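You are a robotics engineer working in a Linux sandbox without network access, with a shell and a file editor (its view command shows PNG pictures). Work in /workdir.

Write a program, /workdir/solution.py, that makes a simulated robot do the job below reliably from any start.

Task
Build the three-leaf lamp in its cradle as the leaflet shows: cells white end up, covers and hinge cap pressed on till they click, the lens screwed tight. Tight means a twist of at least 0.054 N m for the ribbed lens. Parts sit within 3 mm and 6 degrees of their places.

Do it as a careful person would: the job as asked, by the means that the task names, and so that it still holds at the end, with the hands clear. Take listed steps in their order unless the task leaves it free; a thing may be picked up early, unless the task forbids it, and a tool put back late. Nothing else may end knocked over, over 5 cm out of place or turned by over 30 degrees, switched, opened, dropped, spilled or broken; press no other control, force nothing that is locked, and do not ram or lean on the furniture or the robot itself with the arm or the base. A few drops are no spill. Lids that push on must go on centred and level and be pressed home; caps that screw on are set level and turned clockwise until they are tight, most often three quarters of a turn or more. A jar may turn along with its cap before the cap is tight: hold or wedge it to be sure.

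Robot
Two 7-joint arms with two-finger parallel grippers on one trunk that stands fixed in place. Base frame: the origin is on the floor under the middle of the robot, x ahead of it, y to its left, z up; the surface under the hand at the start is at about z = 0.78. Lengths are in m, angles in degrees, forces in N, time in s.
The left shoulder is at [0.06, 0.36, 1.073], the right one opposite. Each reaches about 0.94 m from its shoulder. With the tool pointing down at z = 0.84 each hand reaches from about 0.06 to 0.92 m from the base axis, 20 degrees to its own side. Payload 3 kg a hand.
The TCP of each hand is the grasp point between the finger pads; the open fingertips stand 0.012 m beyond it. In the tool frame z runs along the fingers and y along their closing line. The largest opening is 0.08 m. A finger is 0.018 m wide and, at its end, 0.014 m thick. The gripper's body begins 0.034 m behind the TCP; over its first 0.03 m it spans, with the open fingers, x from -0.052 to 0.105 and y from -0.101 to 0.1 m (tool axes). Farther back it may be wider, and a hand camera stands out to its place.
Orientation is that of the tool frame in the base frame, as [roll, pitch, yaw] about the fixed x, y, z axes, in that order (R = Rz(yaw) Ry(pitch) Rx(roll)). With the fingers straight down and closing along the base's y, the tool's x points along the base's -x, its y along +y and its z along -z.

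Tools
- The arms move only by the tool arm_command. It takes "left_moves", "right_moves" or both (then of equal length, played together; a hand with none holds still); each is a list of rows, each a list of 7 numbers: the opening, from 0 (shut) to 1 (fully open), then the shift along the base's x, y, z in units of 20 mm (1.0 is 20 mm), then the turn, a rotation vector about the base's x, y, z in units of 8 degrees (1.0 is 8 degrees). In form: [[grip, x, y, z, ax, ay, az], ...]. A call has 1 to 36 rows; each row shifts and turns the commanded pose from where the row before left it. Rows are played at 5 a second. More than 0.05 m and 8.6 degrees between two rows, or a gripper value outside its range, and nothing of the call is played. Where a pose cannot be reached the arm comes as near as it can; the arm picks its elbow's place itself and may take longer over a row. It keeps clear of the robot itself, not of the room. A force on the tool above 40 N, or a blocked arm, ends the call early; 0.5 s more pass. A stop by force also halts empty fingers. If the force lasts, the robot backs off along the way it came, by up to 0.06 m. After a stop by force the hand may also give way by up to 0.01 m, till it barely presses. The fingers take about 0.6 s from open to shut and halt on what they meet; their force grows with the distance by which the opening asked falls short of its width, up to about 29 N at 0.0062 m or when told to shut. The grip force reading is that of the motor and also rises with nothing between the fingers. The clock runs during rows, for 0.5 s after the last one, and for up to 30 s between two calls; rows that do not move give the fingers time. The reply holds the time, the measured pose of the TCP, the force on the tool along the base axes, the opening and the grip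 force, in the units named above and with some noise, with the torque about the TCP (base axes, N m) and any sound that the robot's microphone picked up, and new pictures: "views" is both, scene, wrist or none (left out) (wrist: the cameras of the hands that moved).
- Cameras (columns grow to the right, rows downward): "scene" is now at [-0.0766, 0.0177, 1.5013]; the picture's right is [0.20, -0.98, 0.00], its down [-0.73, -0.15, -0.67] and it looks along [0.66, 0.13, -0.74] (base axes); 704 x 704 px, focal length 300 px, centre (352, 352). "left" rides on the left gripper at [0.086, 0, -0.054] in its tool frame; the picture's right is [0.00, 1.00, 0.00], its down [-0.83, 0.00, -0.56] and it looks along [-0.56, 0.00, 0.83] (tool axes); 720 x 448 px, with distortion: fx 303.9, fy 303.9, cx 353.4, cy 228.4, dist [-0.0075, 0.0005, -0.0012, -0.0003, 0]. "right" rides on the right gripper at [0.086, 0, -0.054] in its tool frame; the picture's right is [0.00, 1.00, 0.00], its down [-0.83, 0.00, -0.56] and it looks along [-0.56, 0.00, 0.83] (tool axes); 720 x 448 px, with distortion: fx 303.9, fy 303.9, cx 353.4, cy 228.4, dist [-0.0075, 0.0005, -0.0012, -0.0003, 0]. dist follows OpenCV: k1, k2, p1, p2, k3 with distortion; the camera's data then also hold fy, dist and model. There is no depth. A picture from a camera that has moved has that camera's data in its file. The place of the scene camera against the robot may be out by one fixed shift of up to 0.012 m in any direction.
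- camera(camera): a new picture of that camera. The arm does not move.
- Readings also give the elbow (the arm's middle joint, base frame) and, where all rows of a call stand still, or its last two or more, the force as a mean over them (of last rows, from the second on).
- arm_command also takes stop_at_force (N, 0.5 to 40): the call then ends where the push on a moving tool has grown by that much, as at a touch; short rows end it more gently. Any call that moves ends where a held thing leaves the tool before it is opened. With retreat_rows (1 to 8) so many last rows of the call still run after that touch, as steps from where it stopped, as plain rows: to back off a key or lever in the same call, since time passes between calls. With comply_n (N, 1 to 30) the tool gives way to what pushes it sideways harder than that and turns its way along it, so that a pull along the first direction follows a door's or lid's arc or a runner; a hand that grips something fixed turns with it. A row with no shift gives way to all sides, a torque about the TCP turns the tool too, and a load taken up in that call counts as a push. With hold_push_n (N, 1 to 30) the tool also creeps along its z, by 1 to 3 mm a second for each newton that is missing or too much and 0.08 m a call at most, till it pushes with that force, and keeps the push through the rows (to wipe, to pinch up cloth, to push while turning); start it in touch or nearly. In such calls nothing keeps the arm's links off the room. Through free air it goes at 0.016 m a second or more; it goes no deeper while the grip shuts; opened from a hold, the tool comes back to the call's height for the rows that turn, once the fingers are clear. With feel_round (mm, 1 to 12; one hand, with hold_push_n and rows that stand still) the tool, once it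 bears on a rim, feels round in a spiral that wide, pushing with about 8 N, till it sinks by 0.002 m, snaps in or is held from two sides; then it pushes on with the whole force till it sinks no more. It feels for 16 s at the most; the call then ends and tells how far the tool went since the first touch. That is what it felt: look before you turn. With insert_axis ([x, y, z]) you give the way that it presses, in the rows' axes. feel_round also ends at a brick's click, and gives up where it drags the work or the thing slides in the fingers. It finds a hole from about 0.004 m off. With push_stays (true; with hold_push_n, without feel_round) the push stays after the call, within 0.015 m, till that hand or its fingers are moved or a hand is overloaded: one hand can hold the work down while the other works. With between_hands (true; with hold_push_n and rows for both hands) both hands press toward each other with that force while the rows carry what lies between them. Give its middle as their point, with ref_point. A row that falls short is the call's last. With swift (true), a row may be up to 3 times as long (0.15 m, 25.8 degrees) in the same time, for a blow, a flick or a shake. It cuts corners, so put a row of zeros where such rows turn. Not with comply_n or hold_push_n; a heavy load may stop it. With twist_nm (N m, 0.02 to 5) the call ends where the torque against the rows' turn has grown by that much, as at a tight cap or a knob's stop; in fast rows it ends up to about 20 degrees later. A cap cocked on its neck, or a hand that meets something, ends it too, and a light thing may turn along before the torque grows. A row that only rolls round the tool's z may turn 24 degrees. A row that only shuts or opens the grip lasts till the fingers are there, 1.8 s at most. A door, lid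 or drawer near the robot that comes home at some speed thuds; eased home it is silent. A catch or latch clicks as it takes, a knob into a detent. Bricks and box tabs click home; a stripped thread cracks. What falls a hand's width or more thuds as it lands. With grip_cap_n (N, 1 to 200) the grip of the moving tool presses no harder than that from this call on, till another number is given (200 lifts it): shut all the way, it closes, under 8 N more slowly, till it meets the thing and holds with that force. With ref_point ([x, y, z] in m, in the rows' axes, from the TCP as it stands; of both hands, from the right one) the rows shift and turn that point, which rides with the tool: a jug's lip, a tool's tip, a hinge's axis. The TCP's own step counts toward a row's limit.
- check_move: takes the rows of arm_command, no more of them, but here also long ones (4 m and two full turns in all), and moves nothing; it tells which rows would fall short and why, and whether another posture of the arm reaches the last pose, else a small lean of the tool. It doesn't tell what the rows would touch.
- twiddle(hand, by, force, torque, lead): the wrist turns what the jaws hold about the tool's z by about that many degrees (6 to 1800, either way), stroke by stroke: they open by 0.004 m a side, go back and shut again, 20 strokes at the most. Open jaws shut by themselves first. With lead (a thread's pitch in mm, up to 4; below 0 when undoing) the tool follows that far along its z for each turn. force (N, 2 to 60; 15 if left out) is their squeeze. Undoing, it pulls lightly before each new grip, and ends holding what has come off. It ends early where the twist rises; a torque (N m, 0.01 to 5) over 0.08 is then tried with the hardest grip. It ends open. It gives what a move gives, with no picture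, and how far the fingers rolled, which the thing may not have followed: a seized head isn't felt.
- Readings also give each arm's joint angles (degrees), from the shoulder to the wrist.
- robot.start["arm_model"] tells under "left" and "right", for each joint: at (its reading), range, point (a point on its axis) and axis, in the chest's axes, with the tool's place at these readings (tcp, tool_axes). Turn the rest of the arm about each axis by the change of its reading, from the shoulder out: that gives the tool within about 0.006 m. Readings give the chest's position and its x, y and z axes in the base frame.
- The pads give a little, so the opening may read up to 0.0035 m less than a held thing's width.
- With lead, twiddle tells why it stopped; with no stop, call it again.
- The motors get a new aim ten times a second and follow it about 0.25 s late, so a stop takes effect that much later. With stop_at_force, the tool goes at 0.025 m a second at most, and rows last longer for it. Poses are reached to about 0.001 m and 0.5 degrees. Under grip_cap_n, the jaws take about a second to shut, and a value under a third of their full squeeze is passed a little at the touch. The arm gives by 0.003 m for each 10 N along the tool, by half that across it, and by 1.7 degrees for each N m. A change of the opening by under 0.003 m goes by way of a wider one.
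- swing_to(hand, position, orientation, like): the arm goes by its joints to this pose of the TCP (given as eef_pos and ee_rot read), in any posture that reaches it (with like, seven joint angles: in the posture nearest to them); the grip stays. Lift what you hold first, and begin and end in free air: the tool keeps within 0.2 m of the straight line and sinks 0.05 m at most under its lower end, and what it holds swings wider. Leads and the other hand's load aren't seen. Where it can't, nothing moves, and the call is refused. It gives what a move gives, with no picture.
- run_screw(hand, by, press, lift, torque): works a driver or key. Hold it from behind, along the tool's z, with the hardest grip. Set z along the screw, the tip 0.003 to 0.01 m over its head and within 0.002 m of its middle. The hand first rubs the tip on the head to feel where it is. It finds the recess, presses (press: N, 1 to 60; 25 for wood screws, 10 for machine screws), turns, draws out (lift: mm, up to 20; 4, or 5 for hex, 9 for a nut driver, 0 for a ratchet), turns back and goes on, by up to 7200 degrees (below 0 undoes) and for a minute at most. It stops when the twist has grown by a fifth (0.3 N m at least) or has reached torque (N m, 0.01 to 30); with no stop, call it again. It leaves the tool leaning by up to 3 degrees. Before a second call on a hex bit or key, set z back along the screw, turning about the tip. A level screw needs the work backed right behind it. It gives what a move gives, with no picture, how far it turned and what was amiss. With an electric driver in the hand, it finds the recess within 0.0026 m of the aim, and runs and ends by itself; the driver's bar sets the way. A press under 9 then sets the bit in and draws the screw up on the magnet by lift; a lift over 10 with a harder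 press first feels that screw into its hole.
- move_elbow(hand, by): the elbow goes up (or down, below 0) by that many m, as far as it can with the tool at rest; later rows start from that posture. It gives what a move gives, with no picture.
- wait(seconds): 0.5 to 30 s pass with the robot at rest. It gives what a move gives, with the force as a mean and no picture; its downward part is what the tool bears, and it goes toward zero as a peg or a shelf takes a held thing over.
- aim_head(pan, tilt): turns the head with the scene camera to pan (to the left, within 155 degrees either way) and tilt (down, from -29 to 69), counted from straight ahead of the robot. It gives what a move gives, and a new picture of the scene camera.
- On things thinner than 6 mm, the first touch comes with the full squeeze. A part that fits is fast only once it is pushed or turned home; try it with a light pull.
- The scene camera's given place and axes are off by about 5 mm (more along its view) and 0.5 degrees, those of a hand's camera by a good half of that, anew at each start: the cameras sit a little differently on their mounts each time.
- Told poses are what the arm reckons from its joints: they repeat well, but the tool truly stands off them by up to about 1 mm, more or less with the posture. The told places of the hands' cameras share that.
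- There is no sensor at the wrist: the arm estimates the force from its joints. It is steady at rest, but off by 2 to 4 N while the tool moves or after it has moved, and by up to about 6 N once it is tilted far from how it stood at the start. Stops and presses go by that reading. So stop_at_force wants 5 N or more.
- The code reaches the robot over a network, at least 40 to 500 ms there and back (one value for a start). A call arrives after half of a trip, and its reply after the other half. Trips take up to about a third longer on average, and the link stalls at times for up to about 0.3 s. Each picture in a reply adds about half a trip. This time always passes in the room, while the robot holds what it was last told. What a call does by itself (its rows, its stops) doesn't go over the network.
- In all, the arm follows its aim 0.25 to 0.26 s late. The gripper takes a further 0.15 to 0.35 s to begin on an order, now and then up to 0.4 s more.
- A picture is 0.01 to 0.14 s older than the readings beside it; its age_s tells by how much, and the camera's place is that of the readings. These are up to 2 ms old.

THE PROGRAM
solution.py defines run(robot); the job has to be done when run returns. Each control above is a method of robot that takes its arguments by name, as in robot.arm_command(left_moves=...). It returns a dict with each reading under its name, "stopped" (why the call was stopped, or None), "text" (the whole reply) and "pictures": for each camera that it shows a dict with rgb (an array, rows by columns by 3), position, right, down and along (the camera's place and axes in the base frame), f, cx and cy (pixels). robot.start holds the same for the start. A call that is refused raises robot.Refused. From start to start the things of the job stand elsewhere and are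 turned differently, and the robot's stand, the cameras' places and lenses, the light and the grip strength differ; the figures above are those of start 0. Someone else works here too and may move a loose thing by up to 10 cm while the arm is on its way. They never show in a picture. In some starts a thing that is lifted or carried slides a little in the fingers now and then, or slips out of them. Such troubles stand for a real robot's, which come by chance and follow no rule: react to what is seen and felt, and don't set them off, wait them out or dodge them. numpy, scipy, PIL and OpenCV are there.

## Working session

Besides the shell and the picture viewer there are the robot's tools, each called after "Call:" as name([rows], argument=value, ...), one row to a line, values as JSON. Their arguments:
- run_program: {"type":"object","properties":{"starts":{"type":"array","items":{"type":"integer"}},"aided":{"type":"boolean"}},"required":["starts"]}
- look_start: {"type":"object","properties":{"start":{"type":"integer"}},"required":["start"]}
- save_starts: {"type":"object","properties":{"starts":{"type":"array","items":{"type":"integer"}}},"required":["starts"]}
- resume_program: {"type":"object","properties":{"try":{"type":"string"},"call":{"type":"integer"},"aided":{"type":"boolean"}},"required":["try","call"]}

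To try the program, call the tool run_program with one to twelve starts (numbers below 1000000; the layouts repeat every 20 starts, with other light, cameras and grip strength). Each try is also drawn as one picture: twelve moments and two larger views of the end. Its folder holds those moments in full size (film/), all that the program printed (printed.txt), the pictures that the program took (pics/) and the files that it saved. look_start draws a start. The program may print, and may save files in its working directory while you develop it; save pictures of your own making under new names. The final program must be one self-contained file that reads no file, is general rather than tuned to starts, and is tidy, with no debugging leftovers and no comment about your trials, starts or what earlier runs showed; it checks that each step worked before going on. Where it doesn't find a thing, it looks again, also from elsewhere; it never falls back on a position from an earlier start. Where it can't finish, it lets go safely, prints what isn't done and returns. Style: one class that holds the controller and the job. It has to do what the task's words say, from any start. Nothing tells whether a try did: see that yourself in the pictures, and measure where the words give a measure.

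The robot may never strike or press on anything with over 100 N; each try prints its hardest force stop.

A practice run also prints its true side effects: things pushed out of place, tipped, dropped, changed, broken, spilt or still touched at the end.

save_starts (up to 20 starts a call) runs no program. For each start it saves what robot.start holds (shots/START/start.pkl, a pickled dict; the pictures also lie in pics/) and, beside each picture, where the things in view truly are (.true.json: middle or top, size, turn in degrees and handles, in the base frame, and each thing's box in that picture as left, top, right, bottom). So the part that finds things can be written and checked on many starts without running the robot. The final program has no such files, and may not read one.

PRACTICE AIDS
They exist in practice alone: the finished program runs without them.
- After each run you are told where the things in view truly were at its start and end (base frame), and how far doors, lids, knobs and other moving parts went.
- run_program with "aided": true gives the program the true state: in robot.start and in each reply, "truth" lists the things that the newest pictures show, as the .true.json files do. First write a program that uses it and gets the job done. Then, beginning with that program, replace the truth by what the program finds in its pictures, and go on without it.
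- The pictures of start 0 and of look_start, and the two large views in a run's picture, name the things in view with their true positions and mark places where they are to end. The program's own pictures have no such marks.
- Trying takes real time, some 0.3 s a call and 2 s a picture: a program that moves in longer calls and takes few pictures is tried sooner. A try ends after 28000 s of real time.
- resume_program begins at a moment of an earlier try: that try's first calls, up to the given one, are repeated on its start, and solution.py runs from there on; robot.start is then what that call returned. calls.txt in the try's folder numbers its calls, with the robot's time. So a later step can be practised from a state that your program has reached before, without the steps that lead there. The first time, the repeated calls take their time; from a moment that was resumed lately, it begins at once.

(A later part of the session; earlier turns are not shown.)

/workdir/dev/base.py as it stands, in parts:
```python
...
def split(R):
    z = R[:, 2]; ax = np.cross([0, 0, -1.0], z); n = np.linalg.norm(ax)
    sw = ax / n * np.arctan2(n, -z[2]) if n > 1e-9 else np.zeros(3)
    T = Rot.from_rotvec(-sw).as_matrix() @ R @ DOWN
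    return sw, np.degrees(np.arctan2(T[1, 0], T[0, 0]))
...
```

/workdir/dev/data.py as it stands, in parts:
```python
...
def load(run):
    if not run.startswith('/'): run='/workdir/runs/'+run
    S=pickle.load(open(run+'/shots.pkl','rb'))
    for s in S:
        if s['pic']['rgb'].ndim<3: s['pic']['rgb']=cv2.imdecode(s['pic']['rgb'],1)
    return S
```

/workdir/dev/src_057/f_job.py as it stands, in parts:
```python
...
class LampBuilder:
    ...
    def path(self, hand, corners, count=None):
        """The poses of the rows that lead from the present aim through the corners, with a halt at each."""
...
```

```bash
cd /workdir && cat > dev/cells.py <<'EOF'
import json,glob,os,sys,cv2,numpy as np
from PIL import Image
C={112:(601,0),113:(501,0),114:(601,50),115:(651,50),116:(501,0),117:(651,-50),118:(551,150),119:(601,-50),120:(501,150),127:(551,-50),128:(551,50),131:(501,50)}
def crop(f,P,half,size):
    d=json.load(open(f)); R=np.array([d['right'],d['down'],d['along']]); q=R@(np.array(P)/1000-d['position'])
    if q[2]<0.05: return None
    u,v,r=d['cx']+d['f']*q[0]/q[2],d['cy']+d['f']*q[1]/q[2],d['f']*half/1000/q[2]
    if not(40<u<680 and 40<v<400): return None
    im=np.array(Image.open(f[:-4]+'png').convert('RGB')); k=size/2/r
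    return cv2.warpAffine(im,np.float32([[k,0,size/2-k*u],[0,k,size/2-k*v]]),(size,size),flags=cv2.INTER_CUBIC),r,(d['position'][2]-P[2]/1000)/np.linalg.norm(q)
tiles=[]
for s,(x,y) in C.items():
    fs=sorted(f for f in glob.glob(f'runs/057_start{s}/pics/*.json') if 'scene' not in f); best=None
    for i,f in enumerate(fs):
        c=crop(f,(x,y,876),30,60)
        if c is None or c[1]<35 or c[2]<0.6: continue
        a=np.log(c[0]+6.0); purple=((a[...,2]-a[...,1]>0.25)&(a[...,0]-a[...,1]>0.06)).mean()
        if purple>0.03: best=f
    t=crop(best,(x,y,872),62,360)[0].copy(); cv2.putText(t,f'{s} {os.path.basename(best)[:3]}',(5,20),0,0.7,(0,255,0),2); tiles.append(t)
Image.fromarray(np.vstack([np.hstack(tiles[i:i+4]) for i in (0,4,8)])).save('v/a.png')
EOF
python dev/cells.py
```

```text
(no output)
```

View /workdir/v/a.png

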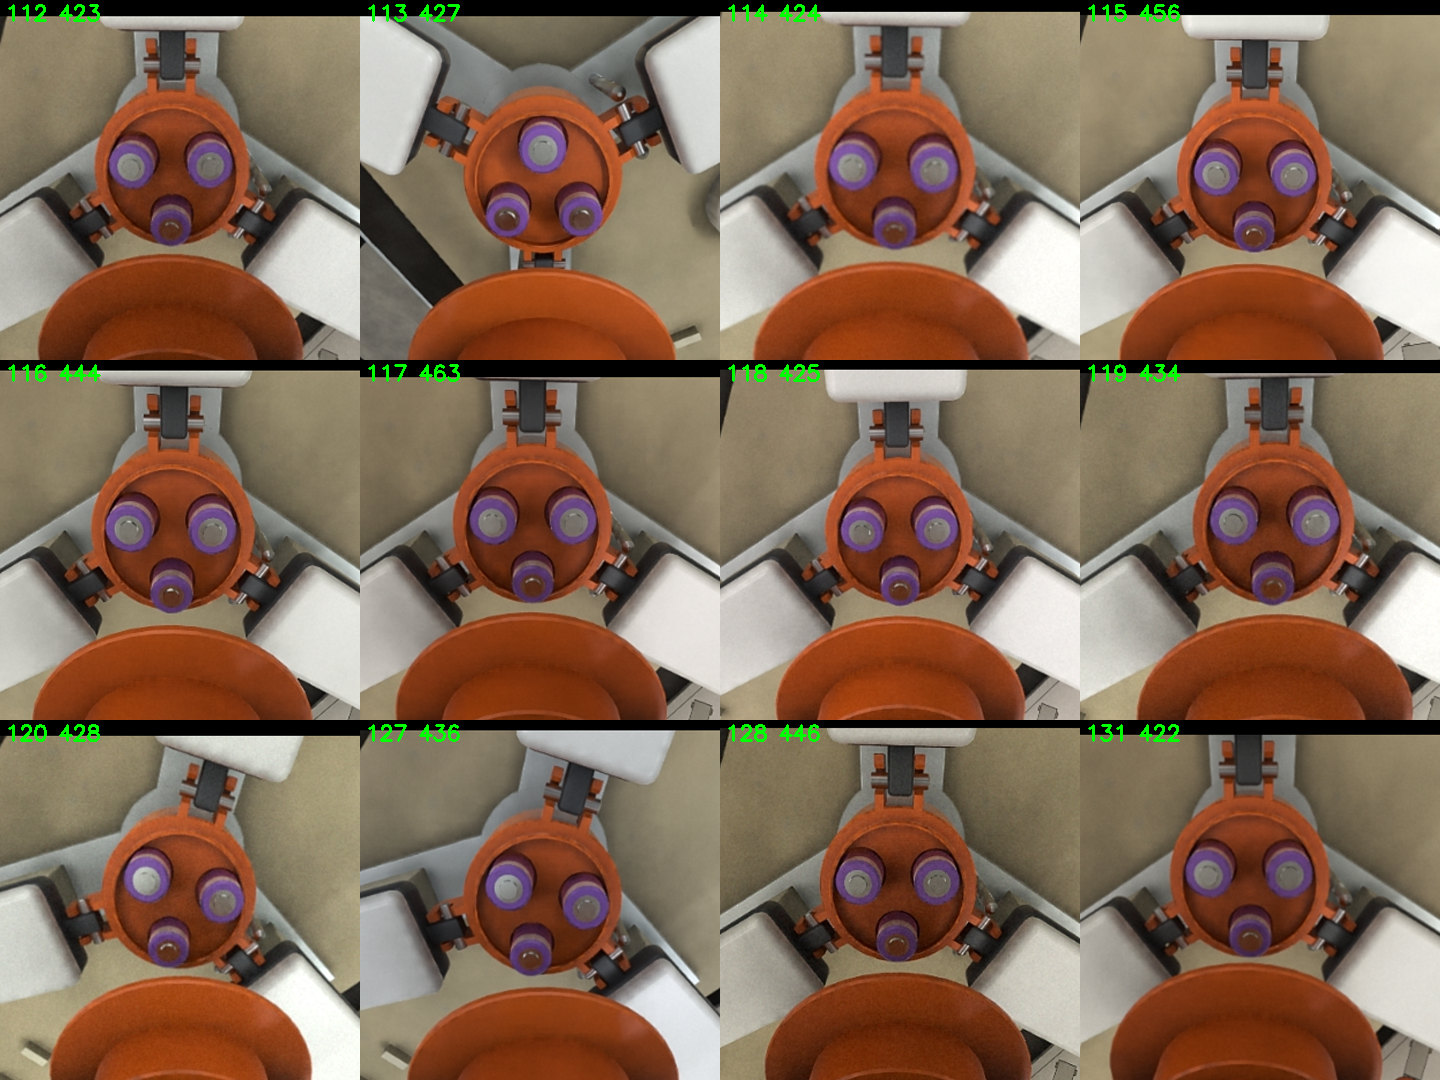

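```bash
cd /workdir && cat > dev/strips.py <<'EOF'
exec(open('/workdir/dev/cells.py').read().split('tiles=[]')[0])
tiles=[]
for s,(x,y) in C.items():
    fs=sorted(f for f in glob.glob(f'runs/057_start{s}/pics/*.json') if 'scene' not in f); row=[]
    for a in (0,120,240):
        P=(x+86*np.cos(np.radians(a)),y+86*np.sin(np.radians(a)),863); best=None
        for f in fs:
            d=json.load(open(f)); h=d['position'][2]
            if not 0.972<h<0.983 or np.hypot(d['position'][0]*1000-P[0],d['position'][1]*1000-P[1])>105: continue
            c=crop(f,P,13,26)
            if c is None: continue
            g=c[0].mean(2)
            if np.median(g)>90 and g[10:16,10:16].mean()<0.55*np.median(g): best=f
        t=crop(best,P,55,180)[0].copy() if best else np.zeros((180,180,3),np.uint8); cv2.putText(t,f'{s}',(3,14),0,0.5,(0,255,0),1); row.append(t)
    t=crop(fs[-1],(x,y,890),75,180); row.append(t[0])
    tiles.append(np.hstack(row))
Image.fromarray(np.vstack([np.hstack(tiles[i:i+2]) for i in range(0,12,2)])).save('v/a.png')
EOF
python dev/strips.py; tail -qn7 runs/057_start112/calls.txt | cut -c1-100
```

```text
422 614.3 s arm_command
423 614.4 s camera
424 617.3 s arm_command
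425 677.9 s twiddle
426 691.1 s twiddle
427 693.1 s arm_command
428 698.1 s arm_command
```

View /workdir/v/a.png

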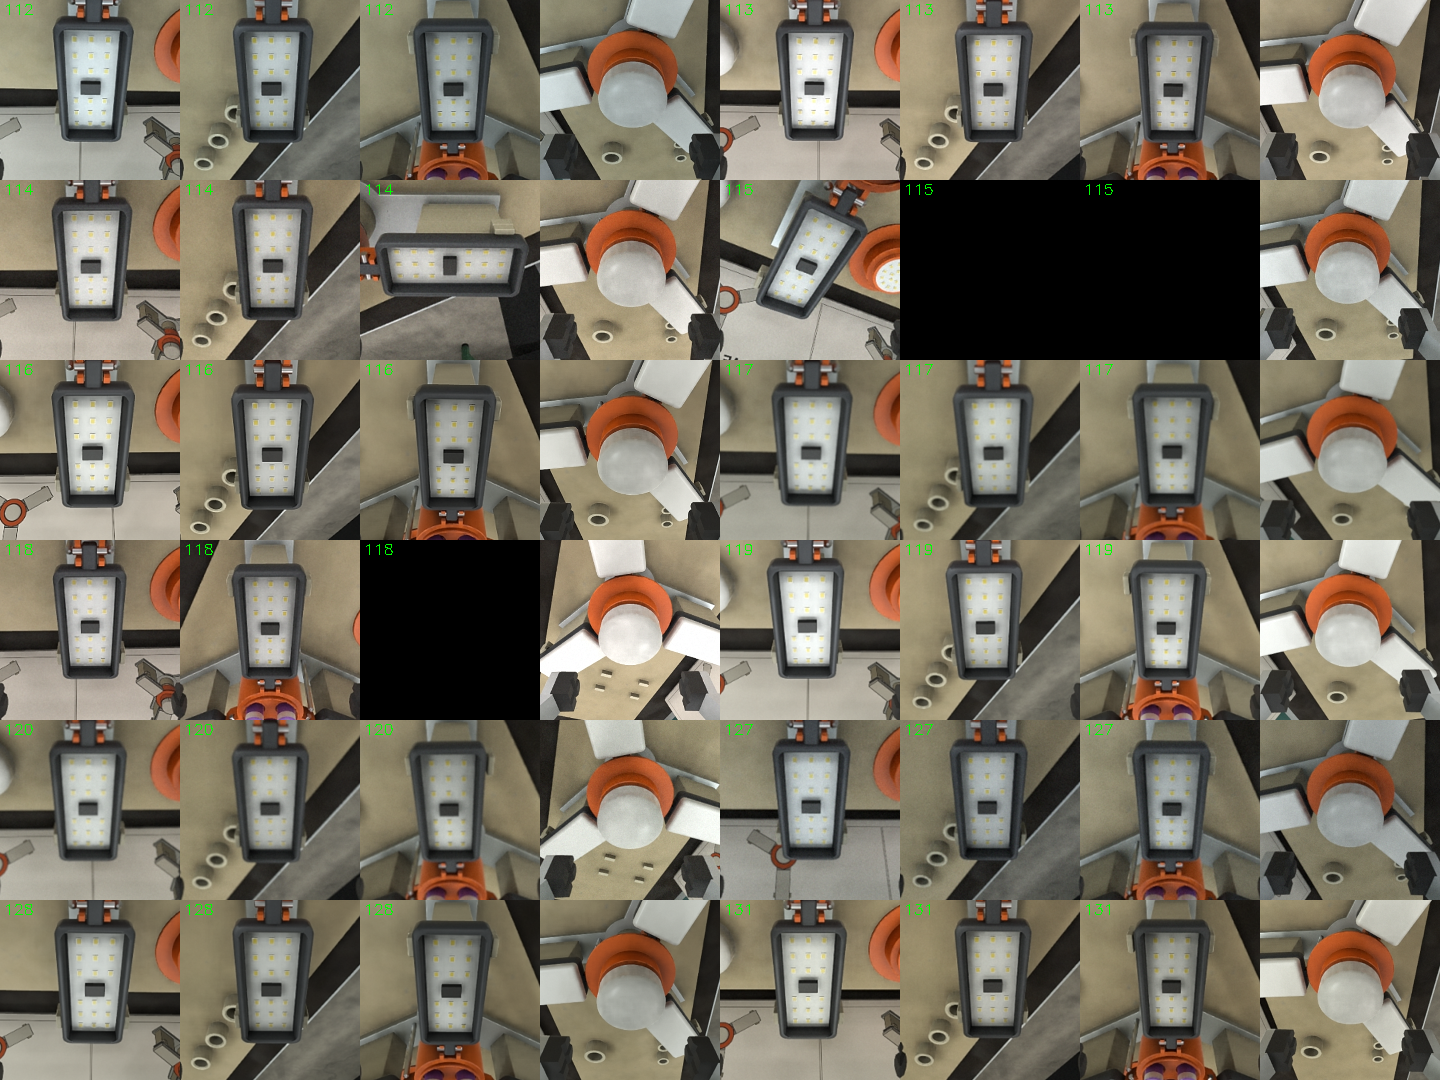

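```bash
cd /workdir && cat > dev/strips2.py <<'EOF'
exec(open('/workdir/dev/cells.py').read().split('tiles=[]')[0])
rows=[]
for s,a in ((115,120),(115,240),(118,240)):
    x,y=C[s]; P=(x+86*np.cos(np.radians(a)),y+86*np.sin(np.radians(a)),863); ts=[]
    for f in sorted(f for f in glob.glob(f'runs/057_start{s}/pics/*.json') if 'scene' not in f):
        d=json.load(open(f)); n=int(os.path.basename(f)[:3])
        if n<215 or not 0.958<d['position'][2]<1.0 or np.hypot(d['position'][0]*1000-P[0],d['position'][1]*1000-P[1])>100: continue
        c=crop(f,P,60,180)
        if c is None: continue
        t=c[0].copy(); cv2.putText(t,f'{s}/{a} {n}',(3,14),0,0.5,(0,255,0),1); ts.append(t)
    print(s,a,len(ts)); ts=(ts+[np.zeros((180,180,3),np.uint8)]*16)[:16]; rows+=[np.hstack(ts[:8]),np.hstack(ts[8:])]
Image.fromarray(np.vstack(rows)).save('v/a.png')
EOF
python dev/strips2.py
```

```text
115 120 5
115 240 8
118 240 9
```

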